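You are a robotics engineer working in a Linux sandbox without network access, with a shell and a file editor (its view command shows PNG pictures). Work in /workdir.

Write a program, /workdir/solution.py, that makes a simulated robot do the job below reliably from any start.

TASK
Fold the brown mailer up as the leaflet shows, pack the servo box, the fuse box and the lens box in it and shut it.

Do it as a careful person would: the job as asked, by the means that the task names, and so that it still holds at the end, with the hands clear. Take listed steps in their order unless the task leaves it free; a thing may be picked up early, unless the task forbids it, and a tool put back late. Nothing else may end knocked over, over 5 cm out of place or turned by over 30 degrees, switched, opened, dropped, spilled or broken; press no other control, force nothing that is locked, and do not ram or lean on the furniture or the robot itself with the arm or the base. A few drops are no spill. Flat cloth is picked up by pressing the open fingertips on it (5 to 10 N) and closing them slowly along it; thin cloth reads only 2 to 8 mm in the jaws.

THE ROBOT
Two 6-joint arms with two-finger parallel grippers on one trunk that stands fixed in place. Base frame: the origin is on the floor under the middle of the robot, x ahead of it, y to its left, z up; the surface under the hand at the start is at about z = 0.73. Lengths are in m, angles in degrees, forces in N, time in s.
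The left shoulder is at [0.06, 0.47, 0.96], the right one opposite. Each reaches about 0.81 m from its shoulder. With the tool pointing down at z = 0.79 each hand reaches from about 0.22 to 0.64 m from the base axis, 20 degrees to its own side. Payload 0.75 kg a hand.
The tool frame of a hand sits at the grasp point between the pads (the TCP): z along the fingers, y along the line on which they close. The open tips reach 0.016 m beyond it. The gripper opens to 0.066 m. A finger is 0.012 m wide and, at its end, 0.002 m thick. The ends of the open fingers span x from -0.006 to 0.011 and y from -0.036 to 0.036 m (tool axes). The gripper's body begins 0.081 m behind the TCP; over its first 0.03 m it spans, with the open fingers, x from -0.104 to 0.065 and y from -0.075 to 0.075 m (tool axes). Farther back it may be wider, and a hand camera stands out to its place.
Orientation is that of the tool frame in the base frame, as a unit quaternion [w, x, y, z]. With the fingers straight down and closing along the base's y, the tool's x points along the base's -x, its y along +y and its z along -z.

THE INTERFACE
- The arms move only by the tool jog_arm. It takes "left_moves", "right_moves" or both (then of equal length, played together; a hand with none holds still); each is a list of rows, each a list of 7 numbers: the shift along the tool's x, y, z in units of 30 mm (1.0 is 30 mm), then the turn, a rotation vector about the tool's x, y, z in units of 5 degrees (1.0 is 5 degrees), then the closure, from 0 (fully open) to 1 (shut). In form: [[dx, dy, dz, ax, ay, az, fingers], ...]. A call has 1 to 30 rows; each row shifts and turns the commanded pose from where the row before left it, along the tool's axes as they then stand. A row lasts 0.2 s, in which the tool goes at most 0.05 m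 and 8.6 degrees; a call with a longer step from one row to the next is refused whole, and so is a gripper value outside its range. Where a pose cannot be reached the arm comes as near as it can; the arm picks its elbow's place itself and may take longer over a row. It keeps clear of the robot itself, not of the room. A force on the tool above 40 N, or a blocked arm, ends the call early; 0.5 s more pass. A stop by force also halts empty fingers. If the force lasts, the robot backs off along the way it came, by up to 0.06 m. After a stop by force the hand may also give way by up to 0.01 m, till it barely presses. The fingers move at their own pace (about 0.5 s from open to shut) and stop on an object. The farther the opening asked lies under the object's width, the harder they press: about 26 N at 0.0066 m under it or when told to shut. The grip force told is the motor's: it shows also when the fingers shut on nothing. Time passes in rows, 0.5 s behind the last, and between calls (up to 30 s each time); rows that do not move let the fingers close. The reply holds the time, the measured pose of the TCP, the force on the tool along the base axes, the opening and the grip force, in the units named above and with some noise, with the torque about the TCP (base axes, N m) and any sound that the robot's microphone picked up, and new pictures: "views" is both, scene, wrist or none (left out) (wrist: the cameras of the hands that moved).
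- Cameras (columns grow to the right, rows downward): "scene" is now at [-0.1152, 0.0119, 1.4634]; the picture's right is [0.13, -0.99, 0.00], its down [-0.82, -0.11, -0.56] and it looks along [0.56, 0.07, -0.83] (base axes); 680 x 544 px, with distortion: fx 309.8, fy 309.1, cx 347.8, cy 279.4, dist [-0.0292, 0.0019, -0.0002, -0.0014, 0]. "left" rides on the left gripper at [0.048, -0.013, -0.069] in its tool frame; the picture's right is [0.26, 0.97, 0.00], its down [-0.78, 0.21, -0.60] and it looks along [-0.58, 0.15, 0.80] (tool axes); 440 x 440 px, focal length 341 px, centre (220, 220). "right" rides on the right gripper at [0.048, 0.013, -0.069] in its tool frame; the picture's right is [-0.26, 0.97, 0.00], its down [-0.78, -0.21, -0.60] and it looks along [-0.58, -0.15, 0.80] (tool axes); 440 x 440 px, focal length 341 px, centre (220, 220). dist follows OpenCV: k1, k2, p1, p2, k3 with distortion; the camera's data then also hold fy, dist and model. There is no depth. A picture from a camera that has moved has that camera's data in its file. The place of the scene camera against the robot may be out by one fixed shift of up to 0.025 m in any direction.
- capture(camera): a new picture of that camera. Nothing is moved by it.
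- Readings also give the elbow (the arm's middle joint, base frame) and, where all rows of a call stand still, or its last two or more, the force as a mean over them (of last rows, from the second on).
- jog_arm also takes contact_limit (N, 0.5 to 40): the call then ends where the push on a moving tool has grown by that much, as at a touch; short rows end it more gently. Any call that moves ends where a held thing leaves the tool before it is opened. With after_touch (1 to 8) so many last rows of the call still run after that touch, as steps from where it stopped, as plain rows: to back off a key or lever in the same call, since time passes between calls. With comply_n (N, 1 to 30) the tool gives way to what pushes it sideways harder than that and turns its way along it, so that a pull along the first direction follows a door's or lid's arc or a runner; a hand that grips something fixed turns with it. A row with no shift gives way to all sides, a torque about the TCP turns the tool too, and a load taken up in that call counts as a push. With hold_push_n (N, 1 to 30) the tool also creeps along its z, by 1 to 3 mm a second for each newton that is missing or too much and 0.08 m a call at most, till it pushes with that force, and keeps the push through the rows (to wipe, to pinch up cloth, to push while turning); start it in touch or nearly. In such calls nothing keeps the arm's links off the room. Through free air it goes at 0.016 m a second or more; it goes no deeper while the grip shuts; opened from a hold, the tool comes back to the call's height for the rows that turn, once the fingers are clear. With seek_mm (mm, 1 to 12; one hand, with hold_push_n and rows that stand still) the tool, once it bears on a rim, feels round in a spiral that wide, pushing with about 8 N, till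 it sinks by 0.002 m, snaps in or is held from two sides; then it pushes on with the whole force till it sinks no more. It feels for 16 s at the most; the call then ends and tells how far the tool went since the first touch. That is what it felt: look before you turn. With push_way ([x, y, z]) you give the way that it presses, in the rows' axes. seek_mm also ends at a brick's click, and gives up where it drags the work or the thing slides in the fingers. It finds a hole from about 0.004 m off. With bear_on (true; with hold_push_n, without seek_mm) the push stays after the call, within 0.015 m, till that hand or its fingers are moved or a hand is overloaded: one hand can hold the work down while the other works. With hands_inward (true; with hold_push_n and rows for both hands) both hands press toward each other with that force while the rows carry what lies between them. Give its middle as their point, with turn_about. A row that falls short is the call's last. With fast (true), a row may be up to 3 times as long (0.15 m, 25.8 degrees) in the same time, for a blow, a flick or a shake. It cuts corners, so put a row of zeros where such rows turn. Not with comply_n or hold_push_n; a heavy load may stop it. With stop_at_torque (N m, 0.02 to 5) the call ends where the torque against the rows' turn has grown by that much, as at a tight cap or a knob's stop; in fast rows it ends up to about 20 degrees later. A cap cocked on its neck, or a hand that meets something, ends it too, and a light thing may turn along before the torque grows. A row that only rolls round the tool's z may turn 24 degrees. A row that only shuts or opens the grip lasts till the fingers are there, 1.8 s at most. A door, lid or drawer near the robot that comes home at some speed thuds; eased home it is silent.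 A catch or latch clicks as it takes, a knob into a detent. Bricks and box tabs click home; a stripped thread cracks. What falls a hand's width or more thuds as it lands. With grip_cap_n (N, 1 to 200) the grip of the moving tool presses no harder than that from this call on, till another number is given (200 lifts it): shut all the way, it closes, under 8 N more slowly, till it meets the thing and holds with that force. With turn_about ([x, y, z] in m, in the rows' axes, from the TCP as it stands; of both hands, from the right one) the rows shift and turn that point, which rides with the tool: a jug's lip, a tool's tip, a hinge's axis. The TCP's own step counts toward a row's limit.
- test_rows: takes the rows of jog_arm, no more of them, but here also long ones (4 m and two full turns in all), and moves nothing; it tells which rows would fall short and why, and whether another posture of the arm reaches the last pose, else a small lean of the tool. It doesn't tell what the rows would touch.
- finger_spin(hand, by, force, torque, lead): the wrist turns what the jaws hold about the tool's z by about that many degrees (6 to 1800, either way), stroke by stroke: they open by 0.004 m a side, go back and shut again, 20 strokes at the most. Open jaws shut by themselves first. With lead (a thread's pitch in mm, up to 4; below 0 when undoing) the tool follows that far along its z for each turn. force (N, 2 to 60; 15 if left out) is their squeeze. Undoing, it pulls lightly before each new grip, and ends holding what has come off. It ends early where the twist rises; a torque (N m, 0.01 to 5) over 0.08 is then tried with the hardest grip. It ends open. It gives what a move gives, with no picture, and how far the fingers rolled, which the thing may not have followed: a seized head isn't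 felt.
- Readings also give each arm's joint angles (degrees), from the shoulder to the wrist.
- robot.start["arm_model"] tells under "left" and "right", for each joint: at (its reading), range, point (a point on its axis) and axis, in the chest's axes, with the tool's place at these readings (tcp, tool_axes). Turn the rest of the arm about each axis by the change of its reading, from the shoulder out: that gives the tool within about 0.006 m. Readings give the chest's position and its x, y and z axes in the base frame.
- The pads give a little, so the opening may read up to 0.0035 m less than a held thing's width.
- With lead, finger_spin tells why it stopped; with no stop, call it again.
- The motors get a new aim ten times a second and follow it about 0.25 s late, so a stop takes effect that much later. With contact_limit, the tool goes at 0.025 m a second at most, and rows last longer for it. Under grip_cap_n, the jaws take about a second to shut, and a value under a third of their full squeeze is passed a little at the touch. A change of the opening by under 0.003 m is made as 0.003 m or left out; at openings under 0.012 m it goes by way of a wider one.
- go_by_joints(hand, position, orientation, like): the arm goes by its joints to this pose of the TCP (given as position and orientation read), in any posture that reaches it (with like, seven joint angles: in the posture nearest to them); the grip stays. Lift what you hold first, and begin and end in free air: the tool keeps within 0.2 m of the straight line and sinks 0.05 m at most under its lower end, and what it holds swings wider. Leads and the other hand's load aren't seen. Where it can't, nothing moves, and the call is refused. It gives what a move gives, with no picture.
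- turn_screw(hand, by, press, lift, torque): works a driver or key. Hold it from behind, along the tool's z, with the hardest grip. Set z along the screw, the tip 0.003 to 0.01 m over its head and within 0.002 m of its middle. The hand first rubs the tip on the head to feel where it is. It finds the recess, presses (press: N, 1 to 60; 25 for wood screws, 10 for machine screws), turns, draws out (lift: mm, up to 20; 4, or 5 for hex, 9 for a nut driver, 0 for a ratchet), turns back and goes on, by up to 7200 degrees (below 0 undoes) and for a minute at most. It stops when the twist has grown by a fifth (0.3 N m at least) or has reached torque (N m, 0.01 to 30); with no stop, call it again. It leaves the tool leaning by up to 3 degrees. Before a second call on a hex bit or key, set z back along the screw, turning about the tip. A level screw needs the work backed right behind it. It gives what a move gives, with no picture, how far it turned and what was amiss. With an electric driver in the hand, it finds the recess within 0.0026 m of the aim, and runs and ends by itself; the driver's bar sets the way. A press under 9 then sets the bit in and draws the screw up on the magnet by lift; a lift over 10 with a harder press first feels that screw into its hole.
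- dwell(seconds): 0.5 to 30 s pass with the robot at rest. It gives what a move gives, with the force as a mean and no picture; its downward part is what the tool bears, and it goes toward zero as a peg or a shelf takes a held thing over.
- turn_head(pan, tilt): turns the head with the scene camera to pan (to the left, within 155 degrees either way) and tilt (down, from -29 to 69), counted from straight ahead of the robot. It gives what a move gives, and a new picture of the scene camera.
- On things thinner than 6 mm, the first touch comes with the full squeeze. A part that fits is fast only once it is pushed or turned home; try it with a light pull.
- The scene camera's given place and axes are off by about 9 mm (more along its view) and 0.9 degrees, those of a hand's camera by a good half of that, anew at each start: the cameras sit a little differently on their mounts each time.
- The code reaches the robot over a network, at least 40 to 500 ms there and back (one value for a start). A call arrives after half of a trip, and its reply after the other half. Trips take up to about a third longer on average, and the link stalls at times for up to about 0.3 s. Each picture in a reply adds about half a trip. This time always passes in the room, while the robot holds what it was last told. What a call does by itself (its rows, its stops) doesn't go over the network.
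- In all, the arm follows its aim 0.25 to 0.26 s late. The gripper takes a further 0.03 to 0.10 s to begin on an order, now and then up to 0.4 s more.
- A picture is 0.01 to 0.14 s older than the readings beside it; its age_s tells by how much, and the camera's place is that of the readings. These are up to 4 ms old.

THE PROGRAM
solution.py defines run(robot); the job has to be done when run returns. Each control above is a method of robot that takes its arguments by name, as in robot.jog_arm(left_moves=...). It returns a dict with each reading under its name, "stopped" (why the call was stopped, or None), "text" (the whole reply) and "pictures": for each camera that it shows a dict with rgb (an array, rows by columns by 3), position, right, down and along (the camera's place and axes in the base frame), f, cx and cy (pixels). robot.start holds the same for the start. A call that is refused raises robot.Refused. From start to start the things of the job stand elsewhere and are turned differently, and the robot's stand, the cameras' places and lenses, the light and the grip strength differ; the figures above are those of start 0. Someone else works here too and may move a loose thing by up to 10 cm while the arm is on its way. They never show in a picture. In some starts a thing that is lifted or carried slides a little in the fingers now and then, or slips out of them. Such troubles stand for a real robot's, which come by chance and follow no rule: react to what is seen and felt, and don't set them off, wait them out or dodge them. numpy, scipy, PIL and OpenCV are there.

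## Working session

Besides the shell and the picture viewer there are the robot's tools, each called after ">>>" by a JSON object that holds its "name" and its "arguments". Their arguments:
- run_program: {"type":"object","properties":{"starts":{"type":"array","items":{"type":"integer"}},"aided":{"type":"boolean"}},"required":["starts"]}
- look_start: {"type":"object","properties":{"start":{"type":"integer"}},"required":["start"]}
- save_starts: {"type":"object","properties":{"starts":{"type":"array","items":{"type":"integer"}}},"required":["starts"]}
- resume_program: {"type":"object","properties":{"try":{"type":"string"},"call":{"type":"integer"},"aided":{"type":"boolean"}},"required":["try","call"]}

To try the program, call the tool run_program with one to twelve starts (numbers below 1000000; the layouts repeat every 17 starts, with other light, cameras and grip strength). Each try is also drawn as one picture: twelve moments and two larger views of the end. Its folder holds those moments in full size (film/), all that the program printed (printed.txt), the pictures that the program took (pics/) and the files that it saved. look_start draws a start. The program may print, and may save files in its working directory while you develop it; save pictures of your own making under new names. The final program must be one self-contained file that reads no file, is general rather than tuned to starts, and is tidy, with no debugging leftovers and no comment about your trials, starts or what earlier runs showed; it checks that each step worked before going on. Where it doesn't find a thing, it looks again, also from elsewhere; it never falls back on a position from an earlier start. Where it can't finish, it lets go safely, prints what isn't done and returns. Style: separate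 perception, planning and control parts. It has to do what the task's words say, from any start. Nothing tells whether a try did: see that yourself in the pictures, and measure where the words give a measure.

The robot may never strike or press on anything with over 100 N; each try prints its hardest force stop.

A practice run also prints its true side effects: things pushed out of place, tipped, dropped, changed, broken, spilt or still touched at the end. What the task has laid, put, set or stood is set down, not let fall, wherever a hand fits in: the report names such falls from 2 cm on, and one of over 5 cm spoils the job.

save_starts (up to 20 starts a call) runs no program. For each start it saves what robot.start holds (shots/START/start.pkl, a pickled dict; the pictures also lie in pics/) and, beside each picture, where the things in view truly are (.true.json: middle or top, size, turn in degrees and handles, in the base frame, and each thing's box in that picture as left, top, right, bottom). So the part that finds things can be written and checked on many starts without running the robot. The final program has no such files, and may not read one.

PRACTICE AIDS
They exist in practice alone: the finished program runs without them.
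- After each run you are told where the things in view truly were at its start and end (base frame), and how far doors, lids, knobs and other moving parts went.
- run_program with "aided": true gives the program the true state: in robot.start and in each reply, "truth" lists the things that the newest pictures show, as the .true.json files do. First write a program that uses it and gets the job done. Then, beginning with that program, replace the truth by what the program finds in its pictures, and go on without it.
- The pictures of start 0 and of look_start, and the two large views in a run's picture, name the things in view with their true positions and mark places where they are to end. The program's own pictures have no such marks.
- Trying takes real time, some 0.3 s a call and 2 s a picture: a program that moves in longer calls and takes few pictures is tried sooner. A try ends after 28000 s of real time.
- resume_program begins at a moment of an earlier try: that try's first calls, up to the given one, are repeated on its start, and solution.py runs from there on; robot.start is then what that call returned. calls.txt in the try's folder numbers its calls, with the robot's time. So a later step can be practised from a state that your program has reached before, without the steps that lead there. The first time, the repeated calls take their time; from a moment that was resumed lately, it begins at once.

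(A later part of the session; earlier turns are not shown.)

>>> {"name": "run_program", "arguments": {"starts": [0,1,4,7,8,11,13], "aided": true}}

```text
start 0: the program ran to its end; ended at 1392 s after 539 calls; force stops 0; side effects: none; picture: runs/084_start0/film.png
truly, at the start (base frame, m): brown mailer middle [0.343, 0.106, 0.731], turned -91.0 degrees; servo box middle [0.516, -0.097, 0.739], turned -16.0 degrees; brown mailer inside top [0.347, 0.106, 0.733], turned -91.0 degrees; fuse box middle [0.496, 0.279, 0.739], turned 172.0 degrees; lens box middle [0.447, 0.362, 0.739], turned -115.0 degrees; brown mailer left inner wall middle [0.345, 0.294, 0.731], turned to 0.0 degrees (shut 90.0, open 0.0); brown mailer left wall top middle [0.345, 0.262, 0.731], turned to 0.0 degrees (shut 90.0, open 0.0); brown mailer left outer wall middle [0.344, 0.229, 0.731], turned to -0.0 degrees (shut 90.0, open 0.0); brown mailer left back ear middle [0.429, 0.22, 0.731], turned to 0.0 degrees (shut 90.0, open 0.0); brown mailer left front ear middle [0.26, 0.222, 0.731], turned to -0.0 degrees (shut 90.0, open 0.0); brown mailer left lid wing middle [0.515, 0.207, 0.731], turned to 0.0 degrees (shut 90.0, open 0.0); measuring glass middle [0.405, 0.48, 0.763], turned -70.0 degrees; brown mailer back wall middle [0.429, 0.105, 0.731], turned to -0.0 degrees (shut 90.0, open 0.0); brown mailer right front ear middle [0.256, -0.008, 0.731], turned to -0.0 degrees (shut 90.0, open 0.0); brown mailer right outer wall middle [0.341, -0.017, 0.731], turned to -0.0 degrees (shut 90.0, open 0.0); brown mailer right wall top middle [0.34, -0.05, 0.731], turned to 0.0 degrees (shut 90.0, open 0.0)
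truly, at the end (base frame, m): brown mailer middle [0.41, 0.01, 0.731], turned -89.0 degrees; servo box middle [0.536, -0.119, 0.739], turned -90.0 degrees; brown mailer inside top [0.414, 0.01, 0.733], turned -89.0 degrees; fuse box middle [0.496, 0.279, 0.739], turned 172.0 degrees; lens box middle [0.447, 0.362, 0.739], turned -115.0 degrees; measuring glass middle [0.405, 0.48, 0.763], turned -70.0 degrees; hopper cover middle [0.3, 0.545, 0.742], turned -90.0 degrees; brown mailer left inner wall middle [0.407, 0.196, 0.741], turned to 18.1 degrees (shut 90.0, open 0.0); glass cradle middle [0.51, 0.485, 0.742], turned -90.0 degrees; brown mailer right inner wall middle [0.412, -0.176, 0.743], turned to 23.1 degrees (shut 90.0, open 0.0); clamp knob middle [0.28, 0.665, 0.741], turned -90.0 degrees; brown mailer left wall top middle [0.408, 0.166, 0.732], turned to 0.1 degrees (shut 90.0, open 0.0); swing arm middle [0.359, 0.662, 0.741], turned -96.0 degrees; brown mailer right wall top middle [0.412, -0.146, 0.732], turned to -0.7 degrees (shut 90.0, open 0.0); brown mailer left front ear middle [0.37, 0.096, 0.764], turned to 96.5 degrees (shut 90.0, open 0.0); brown mailer left lid wing middle [0.486, 0.114, 0.844], turned to 1.6 degrees (shut 90.0, open 0.0)
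truly, parts that move: brown mailer left inner wall turns from 90 (shut) to 0 (open) degrees: 0 at the start, 0 to 43.4 on the way, 18.1 at the end; brown mailer left wall top turns from 90 (shut) to 0 (open) degrees: 0 at the start, -0.2 to 2.7 on the way, 0.1 at the end; brown mailer left outer wall turns from 90 (shut) to 0 (open) degrees: -0 at the start, -1.2 to 0.4 on the way, 0 at the end; brown mailer left back ear turns from 90 (shut) to 0 (open) degrees: 0 at the start, -1.2 to 149.2 on the way, 88.3 at the end; brown mailer left front ear turns from 90 (shut) to 0 (open) degrees: -0 at the start, -0 to 161.9 on the way, 96.5 at the end; brown mailer left lid wing turns from 90 (shut) to 0 (open) degrees: 0 at the start, -22.8 to 41.6 on the way, 1.6 at the end; brown mailer back wall turns from 90 (shut) to 0 (open) degrees: -0 at the start, -0.1 to 90.8 on the way, 78.9 at the end; brown mailer right front ear turns from 90 (shut) to 0 (open) degrees: -0 at the start, -0 to 161.1 on the way, 96.1 at the end
STOPPED in fold and lock the side walls: could not lock the left wall

start 1: the program ran to its end; ended at 1510 s after 644 calls; force stops 1, the hardest at 40 N; side effects: mailer right back ear is still touched; mailer right front ear is still touched; picture: runs/084_start1/film.png
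truly, at the start (base frame, m): brown mailer middle [0.271, 0.008, 0.731], turned -80.0 degrees; servo box middle [0.427, -0.268, 0.739], turned 32.0 degrees; brown mailer inside top [0.275, 0.009, 0.733], turned -80.0 degrees; fuse box middle [0.395, 0.26, 0.739], turned 176.0 degrees; lens box middle [0.242, 0.288, 0.739], turned 130.0 degrees; brown mailer right back ear middle [0.373, -0.091, 0.731], turned to 0.0 degrees (shut 90.0, open 0.0); brown mailer right outer wall middle [0.291, -0.113, 0.731], turned to -0.0 degrees (shut 90.0, open 0.0); brown mailer right wall top middle [0.297, -0.146, 0.731], turned to 0.0 degrees (shut 90.0, open 0.0); brown mailer right inner wall middle [0.302, -0.178, 0.731], turned to 0.0 degrees (shut 90.0, open 0.0); brown mailer back wall middle [0.356, 0.022, 0.731], turned to -0.0 degrees (shut 90.0, open 0.0); brown mailer right lid wing middle [0.457, -0.066, 0.731], turned to 0.0 degrees (shut 90.0, open 0.0); brown mailer right front ear middle [0.206, -0.119, 0.731], turned to -0.0 degrees (shut 90.0, open 0.0); measuring glass middle [0.355, 0.38, 0.763], turned -70.0 degrees; brown mailer lid middle [0.439, 0.036, 0.731], turned to -0.0 degrees (shut 90.0, open 0.0); glass cradle middle [0.46, 0.385, 0.742], turned -90.0 degrees; brown mailer left lid wing middle [0.423, 0.139, 0.731], turned to 0.0 degrees (shut 90.0, open 0.0)
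truly, at the end (base frame, m): brown mailer middle [0.373, -0.024, 0.731], turned -81.0 degrees; brown mailer inside top [0.377, -0.024, 0.733], turned -81.0 degrees; fuse box middle [0.4, 0.266, 0.739], turned 0.0 degrees; lens box middle [0.242, 0.288, 0.739], turned 130.0 degrees; brown mailer right back ear middle [0.417, -0.108, 0.759], turned to 92.6 degrees (shut 90.0, open 0.0); brown mailer right front ear middle [0.35, -0.116, 0.763], turned to 97.3 degrees (shut 90.0, open 0.0); brown mailer right outer wall middle [0.392, -0.146, 0.732], turned to 0.3 degrees (shut 90.0, open 0.0); brown mailer right wall top middle [0.397, -0.179, 0.732], turned to -0.5 degrees (shut 90.0, open 0.0); brown mailer left front ear middle [0.323, 0.062, 0.763], turned to 83.8 degrees (shut 90.0, open 0.0); brown mailer left inner wall middle [0.346, 0.151, 0.76], turned to 44.2 degrees (shut 90.0, open 0.0); brown mailer left lid wing middle [0.409, 0.086, 0.846], turned to 0.1 degrees (shut 90.0, open 0.0); brown mailer right lid wing middle [0.441, -0.119, 0.846], turned to -0.5 degrees (shut 90.0, open 0.0); brown mailer left wall top middle [0.349, 0.129, 0.738], turned to -0.4 degrees (shut 90.0, open 0.0); brown mailer left outer wall middle [0.354, 0.097, 0.735], turned to 5.9 degrees (shut 90.0, open 0.0); brown mailer left back ear middle [0.389, 0.07, 0.759], turned to 87.4 degrees (shut 90.0, open 0.0); brown mailer back wall middle [0.428, -0.016, 0.761], turned to 92.2 degrees (shut 90.0, open 0.0)
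truly, parts that move: brown mailer right back ear turns from 90 (shut) to 0 (open) degrees: 0 at the start, -3.2 to 148 on the way, 92.6 at the end; brown mailer right outer wall turns from 90 (shut) to 0 (open) degrees: -0 at the start, -5.5 to 1.5 on the way, 0.3 at the end; brown mailer right wall top turns from 90 (shut) to 0 (open) degrees: 0 at the start, -4.4 to 2.9 on the way, -0.5 at the end; brown mailer right inner wall turns from 90 (shut) to 0 (open) degrees: 0 at the start, 0 to 43 on the way, 14.9 at the end; brown mailer back wall turns from 90 (shut) to 0 (open) degrees: -0 at the start, -0.1 to 92.4 on the way, 92.2 at the end; brown mailer right lid wing turns from 90 (shut) to 0 (open) degrees: 0 at the start, -6.5 to 0.8 on the way, -0.5 at the end; brown mailer right front ear turns from 90 (shut) to 0 (open) degrees: -0 at the start, -3.6 to 163.3 on the way, 97.3 at the end; brown mailer lid turns from 90 (shut) to 0 (open) degrees: -0 at the start, -10.5 to 12.9 on the way, -0.3 at the end
STOPPED in fold and lock the side walls: could not lock the left wall

start 4: the program ran to its end; ended at 923 s after 438 calls; force stops 0; side effects: none; picture: runs/084_start4/film.png
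truly, at the start (base frame, m): brown mailer middle [0.306, 0.06, 0.731], turned -89.0 degrees; servo box middle [0.438, -0.231, 0.739], turned -18.0 degrees; brown mailer inside top [0.31, 0.06, 0.733], turned -89.0 degrees; fuse box middle [0.296, 0.344, 0.739], turned -11.0 degrees; lens box middle [0.403, 0.298, 0.739], turned 87.0 degrees; brown mailer right outer wall middle [0.307, -0.063, 0.731], turned to -0.0 degrees (shut 90.0, open 0.0); brown mailer right wall top middle [0.307, -0.096, 0.731], turned to 0.0 degrees (shut 90.0, open 0.0); brown mailer right back ear middle [0.392, -0.054, 0.731], turned to 0.0 degrees (shut 90.0, open 0.0); brown mailer right inner wall middle [0.308, -0.129, 0.731], turned to 0.0 degrees (shut 90.0, open 0.0); brown mailer left back ear middle [0.39, 0.175, 0.731], turned to 0.0 degrees (shut 90.0, open 0.0); brown mailer right front ear middle [0.222, -0.056, 0.731], turned to -0.0 degrees (shut 90.0, open 0.0); brown mailer left inner wall middle [0.304, 0.248, 0.731], turned to 0.0 degrees (shut 90.0, open 0.0); brown mailer left wall top middle [0.305, 0.215, 0.731], turned to 0.0 degrees (shut 90.0, open 0.0); brown mailer right lid wing middle [0.478, -0.043, 0.731], turned to 0.0 degrees (shut 90.0, open 0.0); brown mailer back wall middle [0.392, 0.06, 0.731], turned to -0.0 degrees (shut 90.0, open 0.0); brown mailer left outer wall middle [0.305, 0.183, 0.731], turned to -0.0 degrees (shut 90.0, open 0.0)
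truly, at the end (base frame, m): brown mailer middle [0.376, 0.001, 0.731], turned -91.0 degrees; servo box middle [0.474, -0.232, 0.739], turned -90.0 degrees; brown mailer inside top [0.38, 0.001, 0.733], turned -91.0 degrees; fuse box middle [0.296, 0.344, 0.739], turned -11.0 degrees; lens box middle [0.403, 0.298, 0.739], turned 87.0 degrees; hopper cover middle [0.3, 0.495, 0.742], turned -90.0 degrees; measuring glass middle [0.405, 0.43, 0.763], turned -70.0 degrees; clamp knob middle [0.28, 0.615, 0.741], turned -90.0 degrees; brown mailer right inner wall middle [0.372, -0.186, 0.739], turned to 15.2 degrees (shut 90.0, open 0.0); brown mailer left inner wall middle [0.381, 0.188, 0.74], turned to 17.0 degrees (shut 90.0, open 0.0); swing arm middle [0.359, 0.612, 0.741], turned -96.0 degrees; glass cradle middle [0.51, 0.435, 0.742], turned -90.0 degrees; brown mailer right wall top middle [0.373, -0.155, 0.732], turned to -0.8 degrees (shut 90.0, open 0.0); brown mailer left wall top middle [0.38, 0.157, 0.732], turned to -0.7 degrees (shut 90.0, open 0.0); brown mailer right lid wing middle [0.462, -0.105, 0.842], turned to 0.1 degrees (shut 90.0, open 0.0); brown mailer left front ear middle [0.342, 0.09, 0.763], turned to 94.5 degrees (shut 90.0, open 0.0)
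truly, parts that move: brown mailer right outer wall turns from 90 (shut) to 0 (open) degrees: -0 at the start, -7.2 to 1.4 on the way, 0.1 at the end; brown mailer right wall top turns from 90 (shut) to 0 (open) degrees: 0 at the start, -3.3 to 1.4 on the way, -0.8 at the end; brown mailer right back ear turns from 90 (shut) to 0 (open) degrees: 0 at the start, -4.1 to 146 on the way, 86.5 at the end; brown mailer right inner wall turns from 90 (shut) to 0 (open) degrees: 0 at the start, 0 to 45.2 on the way, 15.2 at the end; brown mailer left back ear turns from 90 (shut) to 0 (open) degrees: 0 at the start, -1.2 to 145 on the way, 85.8 at the end; brown mailer right front ear turns from 90 (shut) to 0 (open) degrees: -0 at the start, -3 to 159.4 on the way, 94.9 at the end; brown mailer left inner wall turns from 90 (shut) to 0 (open) degrees: 0 at the start, 0 to 42.4 on the way, 17 at the end; brown mailer left wall top turns from 90 (shut) to 0 (open) degrees: 0 at the start, -0.9 to 3.4 on the way, -0.7 at the end
STOPPED in fold and lock the side walls: could not lock the left wall

start 7: the program ran to its end; ended at 709 s after 312 calls; force stops 0; side effects: mailer lid is still touched; mailer left dust is still touched; picture: runs/084_start7/film.png
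truly, at the start (base frame, m): brown mailer middle [0.347, -0.014, 0.731], turned -53.0 degrees; servo box middle [0.503, -0.252, 0.739], turned 179.0 degrees; brown mailer inside top [0.35, -0.012, 0.733], turned -53.0 degrees; fuse box middle [0.31, 0.279, 0.739], turned 149.0 degrees; lens box middle [0.314, 0.212, 0.739], turned -167.0 degrees; brown mailer left back ear middle [0.346, 0.129, 0.731], turned to 0.0 degrees (shut 90.0, open 0.0); brown mailer left wall top middle [0.254, 0.111, 0.731], turned to 0.0 degrees (shut 90.0, open 0.0); brown mailer left outer wall middle [0.273, 0.085, 0.731], turned to -0.0 degrees (shut 90.0, open 0.0); brown mailer left inner wall middle [0.234, 0.137, 0.731], turned to 0.0 degrees (shut 90.0, open 0.0); brown mailer left lid wing middle [0.422, 0.172, 0.731], turned to 0.0 degrees (shut 90.0, open 0.0); brown mailer front wall middle [0.278, -0.065, 0.731], turned to 0.0 degrees (shut 90.0, open 0.0); brown mailer back wall middle [0.416, 0.038, 0.731], turned to -0.0 degrees (shut 90.0, open 0.0); measuring glass middle [0.405, 0.33, 0.763], turned -70.0 degrees; brown mailer left front ear middle [0.21, 0.027, 0.731], turned to -0.0 degrees (shut 90.0, open 0.0); brown mailer lid middle [0.483, 0.088, 0.731], turned to -0.0 degrees (shut 90.0, open 0.0); brown mailer right front ear middle [0.348, -0.157, 0.731], turned to -0.0 degrees (shut 90.0, open 0.0)
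truly, at the end (base frame, m): brown mailer middle [0.175, -0.085, 0.711], turned -90.0 degrees; servo box middle [0.522, -0.259, 0.739], turned -91.0 degrees; fuse box middle [0.31, 0.279, 0.739], turned 149.0 degrees; lens box middle [0.314, 0.212, 0.739], turned -167.0 degrees; hopper cover middle [0.3, 0.395, 0.742], turned -90.0 degrees; clamp knob middle [0.28, 0.515, 0.741], turned -90.0 degrees; measuring glass middle [0.405, 0.33, 0.763], turned -70.0 degrees; brown mailer right lid wing middle [0.167, -0.188, 0.85], turned to -0.9 degrees (shut 90.0, open 0.0); swing arm middle [0.359, 0.512, 0.741], turned -96.0 degrees; stand base middle [0.49, 0.505, 0.741], turned -90.0 degrees; glass cradle middle [0.51, 0.335, 0.742], turned -90.0 degrees; brown mailer tuck flap middle [0.129, -0.085, 0.92], turned to 1.5 degrees (shut 90.0, open 0.0); brown mailer lid middle [0.167, -0.085, 0.849], turned to 1.3 degrees (shut 90.0, open 0.0); stopper rod middle [0.408, 0.69, 0.806], turned -90.0 degrees; bean hopper middle [0.48, 0.69, 0.778], turned -90.0 degrees; brown mailer left inner wall middle [0.168, 0.101, 0.72], turned to 22.8 degrees (shut 90.0, open 0.0)
truly, parts that move: brown mailer left back ear turns from 90 (shut) to 0 (open) degrees: 0 at the start, -4.6 to 1.1 on the way, -1 at the end; brown mailer left wall top turns from 90 (shut) to 0 (open) degrees: 0 at the start, -0.8 to 3.7 on the way, -0.7 at the end; brown mailer left outer wall turns from 90 (shut) to 0 (open) degrees: -0 at the start, -5.4 to 2.4 on the way, 0.1 at the end; brown mailer left inner wall turns from 90 (shut) to 0 (open) degrees: 0 at the start, 0 to 63.4 on the way, 22.8 at the end; brown mailer left lid wing turns from 90 (shut) to 0 (open) degrees: 0 at the start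, 0 to 1.5 on the way, -0 at the end; brown mailer front wall turns from 90 (shut) to 0 (open) degrees: 0 at the start, 0 to 0.5 on the way, 0.4 at the end; brown mailer back wall turns from 90 (shut) to 0 (open) degrees: -0 at the start, -0.1 to 137.8 on the way, 75.9 at the end; brown mailer left front ear turns from 90 (shut) to 0 (open) degrees: -0 at the start, -0 to 2.1 on the way, 1 at the end
STOPPED in raise the back wall: could not fold the back part

start 8: the program ran to its end; ended at 1032 s after 489 calls; force stops 3, the hardest at 48 N; side effects: none; picture: runs/084_start8/film.png
truly, at the start (base frame, m): brown mailer middle [0.274, 0.084, 0.731], turned -102.0 degrees; servo box middle [0.353, -0.118, 0.739], turned 12.0 degrees; brown mailer inside top [0.278, 0.083, 0.733], turned -102.0 degrees; fuse box middle [0.417, 0.324, 0.739], turned -114.0 degrees; lens box middle [0.312, 0.39, 0.739], turned 62.0 degrees; brown mailer right outer wall middle [0.25, -0.037, 0.731], turned to -0.0 degrees (shut 90.0, open 0.0); brown mailer right back ear middle [0.334, -0.046, 0.731], turned to 0.0 degrees (shut 90.0, open 0.0); brown mailer back wall middle [0.359, 0.066, 0.731], turned to -0.0 degrees (shut 90.0, open 0.0); brown mailer right wall top middle [0.243, -0.069, 0.731], turned to 0.0 degrees (shut 90.0, open 0.0); brown mailer right inner wall middle [0.236, -0.101, 0.731], turned to 0.0 degrees (shut 90.0, open 0.0); brown mailer right lid wing middle [0.421, -0.053, 0.731], turned to 0.0 degrees (shut 90.0, open 0.0); brown mailer lid middle [0.441, 0.049, 0.731], turned to -0.0 degrees (shut 90.0, open 0.0); brown mailer left outer wall middle [0.299, 0.204, 0.731], turned to -0.0 degrees (shut 90.0, open 0.0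); brown mailer left back ear middle [0.381, 0.179, 0.731], turned to 0.0 degrees (shut 90.0, open 0.0); measuring glass middle [0.305, 0.48, 0.763], turned -70.0 degrees; brown mailer left front ear middle [0.215, 0.213, 0.731], turned to -0.0 degrees (shut 90.0, open 0.0)
truly, at the end (base frame, m): brown mailer middle [0.398, 0.021, 0.732], turned -87.0 degrees; servo box middle [0.492, -0.194, 0.739], turned 177.0 degrees; brown mailer inside top [0.402, 0.022, 0.733], turned -87.0 degrees; fuse box middle [0.417, 0.324, 0.739], turned -114.0 degrees; lens box middle [0.312, 0.39, 0.739], turned 62.0 degrees; measuring glass middle [0.305, 0.48, 0.763], turned -70.0 degrees; glass cradle middle [0.41, 0.485, 0.742], turned -90.0 degrees; brown mailer left inner wall middle [0.387, 0.207, 0.743], turned to 25.4 degrees (shut 90.0, open 0.0); brown mailer left wall top middle [0.389, 0.177, 0.732], turned to -1.2 degrees (shut 90.0, open 0.0); swing arm middle [0.259, 0.662, 0.741], turned -96.0 degrees; brown mailer right inner wall middle [0.409, -0.165, 0.742], turned to 21.7 degrees (shut 90.0, open 0.0); stand base middle [0.39, 0.655, 0.741], turned -90.0 degrees; brown mailer left front ear middle [0.352, 0.108, 0.766], turned to 91.8 degrees (shut 90.0, open 0.0); brown mailer left outer wall middle [0.391, 0.144, 0.732], turned to 0.1 degrees (shut 90.0, open 0.0); brown mailer left lid wing middle [0.491, 0.131, 0.838], turned to 0.8 degrees (shut 90.0, open 0.0); brown mailer right wall top middle [0.407, -0.134, 0.732], turned to -0.9 degrees (shut 90.0, open 0.0)
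truly, parts that move: brown mailer right outer wall turns from 90 (shut) to 0 (open) degrees: -0 at the start, -8.3 to 2.4 on the way, 0.1 at the end; brown mailer right back ear turns from 90 (shut) to 0 (open) degrees: 0 at the start, -1.6 to 143.7 on the way, 85.2 at the end; brown mailer back wall turns from 90 (shut) to 0 (open) degrees: -0 at the start, -0.1 to 88.4 on the way, 68 at the end; brown mailer right wall top turns from 90 (shut) to 0 (open) degrees: 0 at the start, -1.7 to 6.2 on the way, -0.9 at the end; brown mailer right inner wall turns from 90 (shut) to 0 (open) degrees: 0 at the start, 0 to 60.3 on the way, 21.7 at the end; brown mailer right lid wing turns from 90 (shut) to 0 (open) degrees: 0 at the start, 0 to 0.8 on the way, 0.5 at the end; brown mailer lid turns from 90 (shut) to 0 (open) degrees: -0 at the start, -0.4 to 12 on the way, -0.3 at the end; brown mailer left outer wall turns from 90 (shut) to 0 (open) degrees: -0 at the start, -1.1 to 0.8 on the way, 0.1 at the end
STOPPED in fold and lock the side walls: could not lock the left wall

start 11: the program ran to its end; ended at 808 s after 374 calls; force stops 0; side effects: mailer right roll is still touched; picture: runs/084_start11/film.png
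truly, at the start (base frame, m): brown mailer middle [0.3, 0.184, 0.731], turned -114.0 degrees; servo box middle [0.326, -0.127, 0.739], turned -19.0 degrees; brown mailer inside top [0.303, 0.182, 0.733], turned -114.0 degrees; fuse box middle [0.284, 0.432, 0.739], turned -134.0 degrees; lens box middle [0.463, 0.411, 0.739], turned 69.0 degrees; brown mailer right outer wall middle [0.249, 0.072, 0.731], turned to -0.0 degrees (shut 90.0, open 0.0); brown mailer right wall top middle [0.236, 0.042, 0.731], turned to 0.0 degrees (shut 90.0, open 0.0); brown mailer right back ear middle [0.33, 0.045, 0.731], turned to 0.0 degrees (shut 90.0, open 0.0); brown mailer right inner wall middle [0.222, 0.012, 0.731], turned to 0.0 degrees (shut 90.0, open 0.0); measuring glass middle [0.355, 0.53, 0.763], turned -70.0 degrees; brown mailer right lid wing middle [0.413, 0.019, 0.731], turned to 0.0 degrees (shut 90.0, open 0.0); brown mailer back wall middle [0.378, 0.149, 0.731], turned to -0.0 degrees (shut 90.0, open 0.0); brown mailer front wall middle [0.222, 0.219, 0.731], turned to 0.0 degrees (shut 90.0, open 0.0); brown mailer left inner wall middle [0.377, 0.356, 0.731], turned to 0.0 degrees (shut 90.0, open 0.0); brown mailer lid middle [0.455, 0.114, 0.731], turned to -0.0 degrees (shut 90.0, open 0.0); glass cradle middle [0.46, 0.535, 0.742], turned -90.0 degrees
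truly, at the end (base frame, m): brown mailer middle [0.379, 0.065, 0.732], turned -90.0 degrees; servo box middle [0.483, -0.147, 0.739], turned -180.0 degrees; brown mailer inside top [0.383, 0.065, 0.733], turned -90.0 degrees; fuse box middle [0.284, 0.432, 0.739], turned -134.0 degrees; lens box middle [0.463, 0.411, 0.739], turned 69.0 degrees; brown mailer right wall top middle [0.38, -0.091, 0.731], turned to -0.0 degrees (shut 90.0, open 0.0); brown mailer right inner wall middle [0.38, -0.122, 0.739], turned to 15.1 degrees (shut 90.0, open 0.0); brown mailer right outer wall middle [0.38, -0.058, 0.731], turned to -0.1 degrees (shut 90.0, open 0.0); brown mailer right back ear middle [0.444, -0.049, 0.759], turned to -0.9 degrees (shut 90.0, open 0.0); brown mailer right front ear middle [0.299, -0.05, 0.746], turned to 0.9 degrees (shut 90.0, open 0.0); brown mailer right lid wing middle [0.464, -0.038, 0.843], turned to 0.8 degrees (shut 90.0, open 0.0); brown mailer back wall middle [0.443, 0.065, 0.76], turned to 75.3 degrees (shut 90.0, open 0.0); brown mailer front wall middle [0.298, 0.065, 0.746], turned to 30.6 degrees (shut 90.0, open 0.0); brown mailer left front ear middle [0.298, 0.18, 0.746], turned to 0.2 degrees (shut 90.0, open 0.0); brown mailer lid middle [0.464, 0.065, 0.842], turned to 0.8 degrees (shut 90.0, open 0.0); chalk box middle [0.62, -0.132, 0.742], turned -86.0 degrees
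truly, parts that move: brown mailer right outer wall turns from 90 (shut) to 0 (open) degrees: -0 at the start, -5.6 to 2.4 on the way, -0.1 at the end; brown mailer right wall top turns from 90 (shut) to 0 (open) degrees: 0 at the start, -0.9 to 2.3 on the way, -0 at the end; brown mailer right back ear turns from 90 (shut) to 0 (open) degrees: 0 at the start, -3.8 to 1.2 on the way, -0.9 at the end; brown mailer right inner wall turns from 90 (shut) to 0 (open) degrees: 0 at the start, 0 to 43.5 on the way, 15.1 at the end; brown mailer right lid wing turns from 90 (shut) to 0 (open) degrees: 0 at the start, 0 to 1 on the way, 0.8 at the end; brown mailer back wall turns from 90 (shut) to 0 (open) degrees: -0 at the start, -0.1 to 86.3 on the way, 75.3 at the end; brown mailer front wall turns from 90 (shut) to 0 (open) degrees: 0 at the start, 0 to 63.2 on the way, 30.6 at the end; brown mailer left inner wall turns from 90 (shut) to 0 (open) degrees: 0 at the start, 0 to 61 on the way, 27.1 at the end
STOPPED in raise the front wall: fold the front part

start 13: the program ran to its end; ended at 1005 s after 460 calls; force stops 0; side effects: none; picture: runs/084_start13/film.png
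truly, at the start (base frame, m): brown mailer middle [0.256, 0.061, 0.731], turned -86.0 degrees; servo box middle [0.302, -0.264, 0.739], turned -111.0 degrees; brown mailer inside top [0.26, 0.061, 0.733], turned -86.0 degrees; fuse box middle [0.25, 0.341, 0.739], turned 63.0 degrees; lens box middle [0.479, 0.257, 0.739], turned -28.0 degrees; brown mailer right outer wall middle [0.264, -0.062, 0.731], turned to -0.0 degrees (shut 90.0, open 0.0); brown mailer right wall top middle [0.266, -0.095, 0.731], turned to 0.0 degrees (shut 90.0, open 0.0); brown mailer right back ear middle [0.348, -0.048, 0.731], turned to 0.0 degrees (shut 90.0, open 0.0); brown mailer right inner wall middle [0.268, -0.127, 0.731], turned to 0.0 degrees (shut 90.0, open 0.0); brown mailer back wall middle [0.342, 0.066, 0.731], turned to -0.0 degrees (shut 90.0, open 0.0); brown mailer right lid wing middle [0.434, -0.032, 0.731], turned to 0.0 degrees (shut 90.0, open 0.0); brown mailer left back ear middle [0.334, 0.181, 0.731], turned to 0.0 degrees (shut 90.0, open 0.0); brown mailer lid middle [0.426, 0.072, 0.731], turned to -0.0 degrees (shut 90.0, open 0.0); measuring glass middle [0.355, 0.38, 0.763], turned -70.0 degrees; brown mailer left inner wall middle [0.244, 0.249, 0.731], turned to 0.0 degrees (shut 90.0, open 0.0); brown mailer left wall top middle [0.246, 0.216, 0.731], turned to 0.0 degrees (shut 90.0, open 0.0)
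truly, at the end (base frame, m): brown mailer middle [0.386, -0.023, 0.731], turned -90.0 degrees; servo box middle [0.321, -0.285, 0.739], turned -89.0 degrees; brown mailer inside top [0.39, -0.023, 0.733], turned -90.0 degrees; fuse box middle [0.25, 0.341, 0.739], turned 63.0 degrees; lens box middle [0.479, 0.257, 0.739], turned -28.0 degrees; measuring glass middle [0.355, 0.38, 0.763], turned -70.0 degrees; hopper cover middle [0.25, 0.445, 0.742], turned -90.0 degrees; clamp knob middle [0.23, 0.565, 0.741], turned -90.0 degrees; swing arm middle [0.309, 0.562, 0.741], turned -96.0 degrees; glass cradle middle [0.46, 0.385, 0.742], turned -90.0 degrees; brown mailer right inner wall middle [0.386, -0.211, 0.738], turned to 13.7 degrees (shut 90.0, open 0.0); stand base middle [0.44, 0.555, 0.741], turned -90.0 degrees; brown mailer right wall top middle [0.386, -0.179, 0.732], turned to -1.2 degrees (shut 90.0, open 0.0); brown mailer left inner wall middle [0.386, 0.164, 0.74], turned to 18.1 degrees (shut 90.0, open 0.0); brown mailer right front ear middle [0.35, -0.111, 0.763], turned to 93.6 degrees (shut 90.0, open 0.0); brown mailer right lid wing middle [0.468, -0.127, 0.843], turned to 0.2 degrees (shut 90.0, open 0.0)
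truly, parts that move: brown mailer right outer wall turns from 90 (shut) to 0 (open) degrees: -0 at the start, -3.3 to 1.4 on the way, 0.2 at the end; brown mailer right wall top turns from 90 (shut) to 0 (open) degrees: 0 at the start, -3.9 to 1.6 on the way, -1.2 at the end; brown mailer right back ear turns from 90 (shut) to 0 (open) degrees: 0 at the start, -4.4 to 145.1 on the way, 85.9 at the end; brown mailer right inner wall turns from 90 (shut) to 0 (open) degrees: 0 at the start, 0 to 43 on the way, 13.7 at the end; brown mailer back wall turns from 90 (shut) to 0 (open) degrees: -0 at the start, -0.2 to 89.1 on the way, 76.7 at the end; brown mailer right lid wing turns from 90 (shut) to 0 (open) degrees: 0 at the start, 0 to 0.3 on the way, 0.2 at the end; brown mailer left back ear turns from 90 (shut) to 0 (open) degrees: 0 at the start, -1.2 to 147.8 on the way, 87.6 at the end; brown mailer lid turns from 90 (shut) to 0 (open) degrees: -0 at the start, -0.8 to 12.8 on the way, 0.9 at the end
STOPPED in fold and lock the side walls: could not lock the left wall
```

```bash
cd /workdir; for s in 0 4 8 13; do echo "--- $s"; awk '/STEP fold and lock/{f=1} f' runs/084_start$s/log.txt | grep -E '^(==|While|RESULT)' | cut -c1-150; done; grep -c FALSE runs/084*/log.txt
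```

```text
--- 0
== 458 t=1193 STEP fold and lock the side walls M396,14,-2 f=65 b=66 lfe=97 lbe=89 li=18 rfe=96 rbe=87
== 458 t=1193 lock the left wall M396,14,-2 f=65 b=66 lfe=97 lbe=89 li=18 rfe=96 rbe=87
While trying to lock the left wall: no free view of the front part.
== 488 t=1276 lock the left wall M398,14,-2 f=78 lfe=97 li=18 ri=23
While trying to lock the left wall: no free view of the front part.
== 510 t=1323 lock the left wall M403,12,-1 f=78 lfe=97 li=18 ri=23
While trying to lock the left wall: no free view of the front part.
RESULT STOPPED in fold and lock the side walls: could not lock the left wall t=1391 cpu=203 M410,10,1 f=78 lfe=96 li=18 ri=23
--- 4
== 364 t=779 STEP fold and lock the side walls M379,-1,-1 f=68 b=63 lfe=95 lbe=86 li=17 rfe=95 rbe=87
== 364 t=779 lock the left wall M379,-1,-1 f=68 b=63 lfe=95 lbe=86 li=17 rfe=95 rbe=87
While trying to lock the left wall: no free view of the front part.
== 394 t=844 lock the left wall M379,-1,-2 li=17 ri=15
While trying to lock the left wall: no free view of the front part.
== 416 t=882 lock the left wall M378,0,-2 f=81 lfe=94 li=17 ri=15
While trying to lock the left wall: no free view of the front part.
RESULT STOPPED in fold and lock the side walls: could not lock the left wall t=923 cpu=141 M376,1,-1 f=81 lfe=94 li=17 ri=15
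--- 8
== 419 t=908 STEP fold and lock the side walls M384,15,0 f=62 b=62 lfe=92 lbe=86 li=25 rfe=93 rbe=85
== 419 t=908 lock the left wall M384,15,0 f=62 b=62 lfe=92 lbe=86 li=25 rfe=93 rbe=85
While trying to lock the left wall: a move was cut short (stopped in row 3 (left hand): the force on the tool passed its limit at 46 N (the readings a
== 443 t=951 lock the left wall M387,17,1 f=72 lfe=92 li=25 ri=21
While trying to lock the left wall: a move was cut short (stopped in row 3 (left hand): the force on the tool passed its limit at 48 N (the readings a
== 466 t=991 lock the left wall M391,17,2 f=72 lfe=92 li=25 ri=21
While trying to lock the left wall: a move was cut short (stopped in row 3 (left hand): the force on the tool passed its limit at 45 N (the readings a
RESULT STOPPED in fold and lock the side walls: could not lock the left wall t=1032 cpu=148 M398,21,3 f=72 lfe=92 li=25 ri=22
--- 13
== 379 t=841 STEP fold and lock the side walls M382,-25,-1 f=69 b=64 lfe=95 lbe=88 li=18 rfe=94 rbe=86
== 379 t=841 lock the left wall M382,-25,-1 f=69 b=64 lfe=95 lbe=88 li=18 rfe=94 rbe=86
While trying to lock the left wall: no free view of the front part.
== 409 t=906 lock the left wall M384,-25,-1 f=81 li=18 rfe=94 ri=14
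While trying to lock the left wall: no free view of the front part.
== 431 t=945 lock the left wall M385,-23,-1 f=81 li=18 rfe=94 ri=14
While trying to lock the left wall: no free view of the front part.
RESULT STOPPED in fold and lock the side walls: could not lock the left wall t=1004 cpu=143 M386,-23,0 f=81 li=18 rfe=94 ri=14
runs/084_start0/log.txt:4
runs/084_start1/log.txt:7
runs/084_start11/log.txt:0
runs/084_start13/log.txt:3
runs/084_start4/log.txt:2
runs/084_start7/log.txt:5
runs/084_start8/log.txt:3
```

```bash
cd /workdir; awk '/STEP fold and lock/{f=1} f' runs/084_start4/log.txt | cut -c1-190 | head -60
```

```text
== 364 t=779 STEP fold and lock the side walls M379,-1,-1 f=68 b=63 lfe=95 lbe=86 li=17 rfe=95 rbe=87
== 364 t=779 lock the left wall M379,-1,-1 f=68 b=63 lfe=95 lbe=86 li=17 rfe=95 rbe=87
#365 hold_front/approach/travel r:-59,-52,108 e-1,-1,0 F-4,-5,0 w53.0/0 | M379,-1,-1 f=68 b=63 lfe=95 lbe=86 li=17 rfe=95 rbe=87
#367 LOOK stand_walls/hold_front/approach right 0.8s dP5.3,0.8,-0.5 
#368 stand_walls/hold_front/approach r:-58,-43,71 e-0,-1,1 F-4,-5,2 w53.0/0 | M379,-1,-1 f=68 b=63 lfe=95 lbe=86 li=17 rfe=95
#369 stand_walls/hold_front/land r:-58,-41,46 e0,0,1 F-0,-2,2 w53.0/0 | M379,-1,-1 f=68 b=63 lfe=95 lbe=86 li=17 rfe=95
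#370 stand_walls/hold_front/grip r:-58,-40,46 e-1,1,1 F0,-3,2 w2.4/33 | M379,-1,-1 f=88 b=63 lfe=95 lbe=86 li=17 rfe=95
#371 stand_walls/hold_front/press r:-58,-40,46 e-1,1,1 F2,5,8 w2.4/33 | M379,-1,-1 f=88 b=63 lfe=95 lbe=86 li=17 rfe=95
#372 stand_walls/hold_front/press r:-59,-40,46 e-1,1,1 F5,8,12 w2.4/33 | M379,-1,-1 f=88 b=63 lfe=95 lbe=86 li=17 rfe=95
#373 approach/travel/retire l:0,184,77 e-1,3,1 F5,-2,-4 w65.8/0 | M379,-1,-1 f=88 b=63 lfe=95 lbe=86 li=17 rfe=95
#374 stand_walls/approach/travel l:180,69,170 e-3,0,2 F-11,6,-1 w0.0/26 | M378,-1,-1 f=88 b=63 lfe=95 lbe=86 rfe=95 ri=15
#376 LOOK first_wall/stand_walls/approach left 1.0s dP5.9,1.2,-0.2 f=88~4 t=-2~2(1)! unseen {'left'} 
#377 first_wall/stand_walls/approach l:182,54,136 e-3,-1,3 F-13,7,0 w0.0/26 | M378,-1,-1 f=88 b=63 lfe=95 rfe=95 ri=15
#378 first_wall/stand_walls l:70,57,183 e-2,2,3 F9,-6,-2 w0.0/26 | M378,-2,-1 f=88 b=89 lfe=95 rfe=95 ri=15
#379 first_wall/stand_walls l:145,57,160 e-2,2,1 F-11,6,0 w0.0/26 | M378,-2,-1 f=88 b=80 lfe=95 rfe=95 ri=15
#380 measure/visit_vantage/travel l:-28,113,160 e-3,9,-1 F-5,6,-0 w66.0/0 | M378,-2,-1 f=88 b=80 lfe=95 lbe=86 rfe=95 ri=15
#381 measure/visit_vantage/travel l:-26,106,162 e-2,2,1 F-2,3,1 w66.0/0 | M378,-2,-1 f=88 b=80 lfe=95 lbe=86 rfe=95
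#383 LOOK first_wall/stand_walls/measure left 1.6s dP6.2,0.4,-0.3 
While trying to lock the left wall: no free view of the front part.
#384 let_go/grip l:-25,107,162 e-2,1,1 F-2,3,0 w66.0/0 | M378,-2,-1 f=88 b=80 lfe=95 rfe=95 rbe=87
#385 let_go l:-26,108,175 e-2,2,2 F2,-1,-3 w66.0/0 | M378,-2,-1 f=88 b=80 lfe=95 rfe=95 rbe=87
#386 let_go/back_out l:-25,108,234 e-2,3,2 F1,0,-3 w66.0/0 | M378,-2,-1 f=88 b=80 lfe=95 rfe=95 rbe=87 ri=15
#387 let_go/travel l:-124,402,214 e0,3,1 F4,-2,1 w66.0/0 | M378,-2,-1 f=88 b=80 lfe=95 lbe=86 rfe=95 rbe=87 ri=15
#388 let_go/jump | M378,-2,-1 f=88 b=80 lfe=95 lbe=86 rfe=95 rbe=87 ri=15
#389 let_go/grip r:-60,-37,47 e-2,2,2 F1,1,-4 w12.4/0 | M379,-1,-2,t1 f=81 b=79 lfe=95 lbe=86 rfe=95 rbe=87 ri=15
#390 let_go r:-61,-38,58 e-3,0,1 F0,-1,-5 w12.4/0 | M379,-1,-2 f=81 b=77 lfe=95 lbe=86 rfe=95 rbe=87 ri=15
#391 let_go/back_out r:-58,-65,112 e-1,-1,1 F4,7,-4 w12.4/0 | M379,-1,-2 f=81 b=77 lfe=95 rfe=95 rbe=87 ri=15
#392 let_go/travel r:-106,-401,214 e-0,-0,1 F4,2,0 w65.8/0 | M379,-1,-2 f=81 lfe=95 li=17 ri=15
#393 let_go/jump | M379,-1,-2 li=17 ri=15
#394 LOOK   0.4s dP7.3,-0.4,-0.2 li=14~1(17)! 
== 394 t=844 lock the left wall M379,-1,-2 li=17 ri=15
#395 hold_front/approach/travel r:-58,-51,108 e-0,-0,0 F-4,-5,2 w52.8/0 | M379,-1,-2 f=81 b=77 lfe=95 rfe=95 rbe=87 ri=15
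#397 LOOK stand_walls/hold_front/approach right 1.2s dP3.6,0.4,0.4 t=-1~3 lfe=94~5 rbe=85~5 rw=-2~5 
#398 stand_walls/hold_front/approach r:-57,-43,71 e1,-1,1 F-3,-5,2 w52.8/0 | M379,-1,-2 f=81 b=77 lfe=95 lbe=86 rfe=95 rbe=87 ri=15
#399 stand_walls/hold_front/land r:-58,-42,45 e1,-2,1 F2,-0,2 w52.8/0 | M379,-1,-2 f=81 b=77 lfe=95 lbe=86 rfe=95 rbe=87 ri=15
#400 stand_walls/hold_front/grip r:-59,-42,44 e-0,-1,-1 F-2,-1,4 w2.4/33 | M376,-1,-1 f=89 b=75 lfe=95 lbe=86 rfe=95 rbe=87 ri=15
#401 stand_walls/hold_front/press r:-60,-42,44 e-1,-1,-0 F-2,-1,7 w2.4/34 | M375,-1,-1 f=89 b=75 lfe=95 lbe=86 rfe=95 rbe=87 ri=15
#402 stand_walls/hold_front/press r:-60,-42,44 e-1,-1,-1 F2,1,16 w2.4/33 | M375,-1,-1 f=89 b=75 lfe=95 lbe=86 rfe=95 rbe=87 ri=15
#403 measure/visit_vantage/travel l:-25,105,160 e-2,0,-0 F-5,8,-1 w66.0/0 | M375,-1,-1 f=89 b=75 lfe=94 lbe=86 rfe=95 rbe=86 ri=15
#405 LOOK first_wall/stand_walls/measure left 1.2s dP6.1,0.2,-0.2 
While trying to lock the left wall: no free view of the front part.
#406 let_go/grip l:-23,105,160 e-2,-0,-0 F-6,7,-0 w66.0/0 | M375,-1,-1 f=89 b=75 lfe=94 lbe=86 rfe=95 rbe=86 ri=15
#407 let_go l:-23,105,173 e-1,-0,1 F-1,1,-4 w66.0/0 | M375,-1,-1 f=89 b=75 lfe=94 rfe=95 rbe=86 ri=15
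#408 let_go/back_out l:-23,105,232 e-2,1,-0 F0,-0,-3 w66.0/0 | M375,-1,-1 f=89 b=75 lfe=94 rfe=95 rbe=86 ri=15
#409 let_go/travel l:-123,399,214 e-1,1,1 F4,-2,1 w66.0/0 | M375,-1,-1 f=89 b=75 lfe=94 lbe=86 rfe=95 rbe=86 ri=15
#410 let_go/jump | M375,-1,-1 f=89 b=75 lfe=94 lbe=86 rfe=95 rbe=86 ri=15
#411 let_go/grip r:-58,-39,46 e-1,1,1 F-0,-1,-4 w12.4/0 | M377,1,-2,t2 f=82 b=75 lfe=94 lbe=86 rfe=95 rbe=86 ri=15
#412 let_go r:-57,-39,58 e1,1,1 F3,2,-5 w12.4/0 | M378,1,-2,t3 f=82 b=75 lfe=94 lbe=86 rfe=95 rbe=86 ri=15
#413 let_go/back_out r:-57,-66,112 e-0,-1,1 F4,5,-3 w12.4/0 | M378,0,-2 f=81 b=75 lfe=94 rfe=95 rbe=86 ri=15
#414 let_go/travel r:-104,-402,213 e-0,-0,0 F3,3,1 w66.0/0 | M378,0,-2 f=81 lfe=94 li=17 ri=15
#415 let_go/jump | M378,0,-2 f=81 lfe=94 li=17 ri=15
#416 LOOK   0.3s dP6.6,-1.0,0.3 f=89~1(81)! FALSE li=14~1(17)! rw=-3~1(0)! 
== 416 t=882 lock the left wall M378,0,-2 f=81 lfe=94 li=17 ri=15
#417 hold_front/approach/travel r:-58,-51,108 e-1,-0,0 F-3,-5,0 w52.8/0 | M378,0,-2 f=81 b=75 lfe=94 rfe=95 rbe=86 ri=15
#419 LOOK stand_walls/hold_front/approach right 0.9s dP4.2,0.2,0.2 t=-2~2(1)! rw=-3~1(0)! 
#420 stand_walls/hold_front/approach r:-58,-43,70 e-0,-1,0 F-4,-6,2 w52.8/0 | M378,0,-2 f=81 b=75 lfe=94 lbe=86 rfe=95 rbe=86 ri=15
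#421 stand_walls/hold_front/land r:-58,-41,45 e-0,-0,-0 F-2,-5,2 w52.8/0 | M378,0,-2 f=81 b=75 lfe=94 lbe=86 rfe=95 rbe=86 ri=15
#422 stand_walls/hold_front/grip r:-57,-39,45 e0,1,0 F-3,-5,2 w2.4/33 | M376,1,-1 f=91 b=73 lfe=94 lbe=86 rfe=95 rbe=86 ri=15
#423 stand_walls/hold_front/press r:-58,-40,45 e0,1,-0 F3,3,9 w2.4/33 | M376,1,-1 f=90 b=73 lfe=94 lbe=86 rfe=95 rbe=86 ri=15
#424 stand_walls/hold_front/press r:-59,-40,45 e-1,1,0 F3,3,14 w2.4/32 | M375,0,-1 f=89 b=73 lfe=94 lbe=86 rfe=95 rbe=86 ri=15
```

```bash
cd /workdir; W=125 dev/S 084_start7 | tail -12; dev/L 084_start7 212 262 150 | grep -v "travel\|near"
```

```text
== 163 t=322 fold the left inner part M279,-74,1 li=18
== 178 t=357 fold the right inner part M280,-80,1 li=30
== 195 t=397 STEP raise the back wall M281,-76,1 ri=20
== 195 t=397 fold the back part M281,-76,1 ri=20
== 195 t=397 fold the right wing part M281,-76,1 ri=20
== 238 t=498 fold the back part M273,-76,-1 b=38 li=20 rw=2
While trying to fold the back part: a move was cut short (out of reach).
== 256 t=550 fold the back part M176,-84,0,t39 li=23
While trying to fold the back part: the mailer does not stay in its place.
== 284 t=635 fold the back part M175,-85,0,t40 b=116
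While trying to fold the back part: a move was cut short (out of reach).
RESULT STOPPED in raise the back wall: could not fold the back part t=709 cpu=137 M175,-85,0,t40 li=23
#214 LOOK anchor/bear_on/approach left 0.6s dP3.2,2.5,0.3 
#215 anchor/bear_on/approach l:8,154,13 e1,1,0 F-1,4,4 w65.8/0 | M279,-75,2 li=29 ri=19
#216 anchor/bear_on/land l:8,152,5 e1,-0,0 F-2,4,5 w65.8/0 | M279,-75,2 li=29 ri=19
#217 anchor/bear_on/press l:9,152,3 e1,1,-2 F2,-2,10 w65.8/0 | M279,-75,2 li=29 ri=19
#218 anchor/bear_on/press l:9,152,3 e1,0,-2 F1,-3,19 w65.8/0 | M279,-75,2 li=29 ri=19
#219 by_the_wing/anchor l:9,153,3 e1,1,-2 F-4,-0,16 w65.8/0 | M280,-74,2 li=29 ri=19
#220 by_the_wing/anchor l:8,153,3 e1,1,-2 F-4,2,19 w65.8/0 | M280,-74,2 li=29 ri=19
#224 LOOK by_the_wing/swing_back_up/approach right 1.0s dP2.6,2.7,0.3 li=30~4 
#225 by_the_wing/swing_back_up/approach r:183,-126,31 e-1,-1,-0 F-6,-2,4 w66.1/0 | M280,-74,2 li=29 rw=12
#226 by_the_wing/swing_back_up r:184,-87,42 e-0,-2,-2 F1,-2,-5 w66.1/0 | M280,-74,2,t2 li=29 rw=24
#227 by_the_wing/swing_back_up r:181,-101,20 e-3,2,-1 F0,1,2 w7.0/1 | M280,-74,2,t4 li=29 rw=21
#228 by_the_wing/swing_back_up r:179,-100,17 e-5,4,-1 F1,2,2 w2.3/13 | M279,-75,1,t2 li=29 rw=34
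#229 by_the_wing/swing_back_up r:39,-108,126 e-1,0,-3 F7,5,-5 w2.3/13 | M270,-77,-2 l=11 lo=-5 li=20 rw=-23
#230 by_the_wing/swing_back_up r:108,-107,112 e-5,1,-4 F-8,-1,2 w2.3/13 | M272,-76,-1,t2 b=53 l=5 li=20 rw=14
#231 by_the_wing/swing_back_up/grip r:108,-107,112 e-5,1,-4 F0,-0,-0 w26.4/0 | M272,-76,-1,t2 b=52 l=2 li=20 rw=6
#232 by_the_wing/swing_back_up/back_out r:113,-149,145 e-2,-0,-1 F6,2,-4 w26.4/0 | M272,-76,-1 b=38 li=20 rw=2
#235 LOOK by_the_wing/measure right 4.9s dP5.5,2.3,-0.0 b=40~0(38)! 
#238 LOOK by_the_wing/measure right 5.7s dP4.8,2.9,-0.2 li=48~2(20)! FALSE 
== 238 t=498 fold the back part M273,-76,-1 b=38 li=20 rw=2
#242 LOOK by_the_tuck/bend/approach right 0.9s dP3.8,2.7,-0.0 unseen {'right'} 
#243 by_the_tuck/bend/approach r:243,-55,50 e-3,0,-2 F-7,-3,3 w0.0/24 | M273,-76,-1 b=38 li=20 rw=2
#244 by_the_tuck/bend r:75,-54,180 e-3,1,-1 F7,3,-2 w0.0/24 | M273,-76,-1,t4 b=85 l=6 lfe=2 lo=2 li=20 rw=2
#245 by_the_tuck/bend r:-87,-55,108 e4,-0,6 F4,1,4 w0.0/24 | M273,-76,-1 b=137 l=13 li=20 rw=2 !! right hand out of reach, approached as far as the ar
While trying to fold the back part: a move was cut short (out of reach).
#246 let_go/grip l:7,154,3 e-0,0,0 F-0,-5,7 w66.1/0 | M273,-76,-1 b=137 l=13 lbe=-3 li=21 rw=2
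#247 let_go l:2,162,4 e-5,8,-11 F2,-4,-3 w65.8/0 | M271,-70,1 b=138 l=12 lbe=-4 li=21 rw=2
#248 let_go/back_out l:3,195,53 e-3,9,-13 F2,-4,-6 w65.8/0 | M271,-71,1,t1 b=139 l=12 lbe=-5 li=22 rw=2
#250 let_go/jump | M272,-71,0,t1 b=138 l=12 rbe=-5 rw=2 ri=19
#251 let_go/grip r:-89,-54,108 e-2,2,0 F2,3,0 w9.9/0 | M273,-75,0,t2 b=138 l=11 rbe=-5 rw=2 ri=19
#252 let_go r:-90,-56,121 e-3,-0,1 F0,-1,-4 w9.9/0 | M272,-75,0,t8 b=135 l=6 rbe=-3 rw=2 ri=19
#253 let_go/back_out r:-91,-76,176 e-4,0,-1 F-1,-0,-4 w9.9/0 | M235,-78,4,t28 b=104 l=3 rw=2 ri=19
#255 let_go/jump | M176,-84,0,t39 b=117 ri=19
#256 LOOK   5.5s dP101.1,10.4,-0.6 b=59~14 l=1~3 t=0~3 li=20~2(23)! rw=2~1(-1)! unseen {'scene'} missed ['li', 'rw', 'rbe', 'lw', 'ri', 't', 'lbe']
== 256 t=550 fold the back part M176,-84,0,t39 li=23
#259 LOOK anchor/bear_on/approach left 15.3s dP101.1,10.4,-0.6 b=59~14(117)! FALSE l=1~3 t=0~3 lbe=3~2(-1)! li=20~2(23)! rw=2~1(-1)! unseen {'scene', 
#260 anchor/bear_on/approach l:5,153,13 e-0,0,-0 F-2,4,3 w65.8/0 | M176,-84,0,t39 b=117 li=23
#261 anchor/bear_on/land l:5,152,5 e0,-1,-0 F-2,3,4 w65.8/0 | M176,-84,0,t39 b=117 li=23
#262 anchor/bear_on/press l:5,155,1 e-1,2,-4 F-0,-4,6 w65.5/0 | M176,-84,0,t39 b=117 li=23
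```

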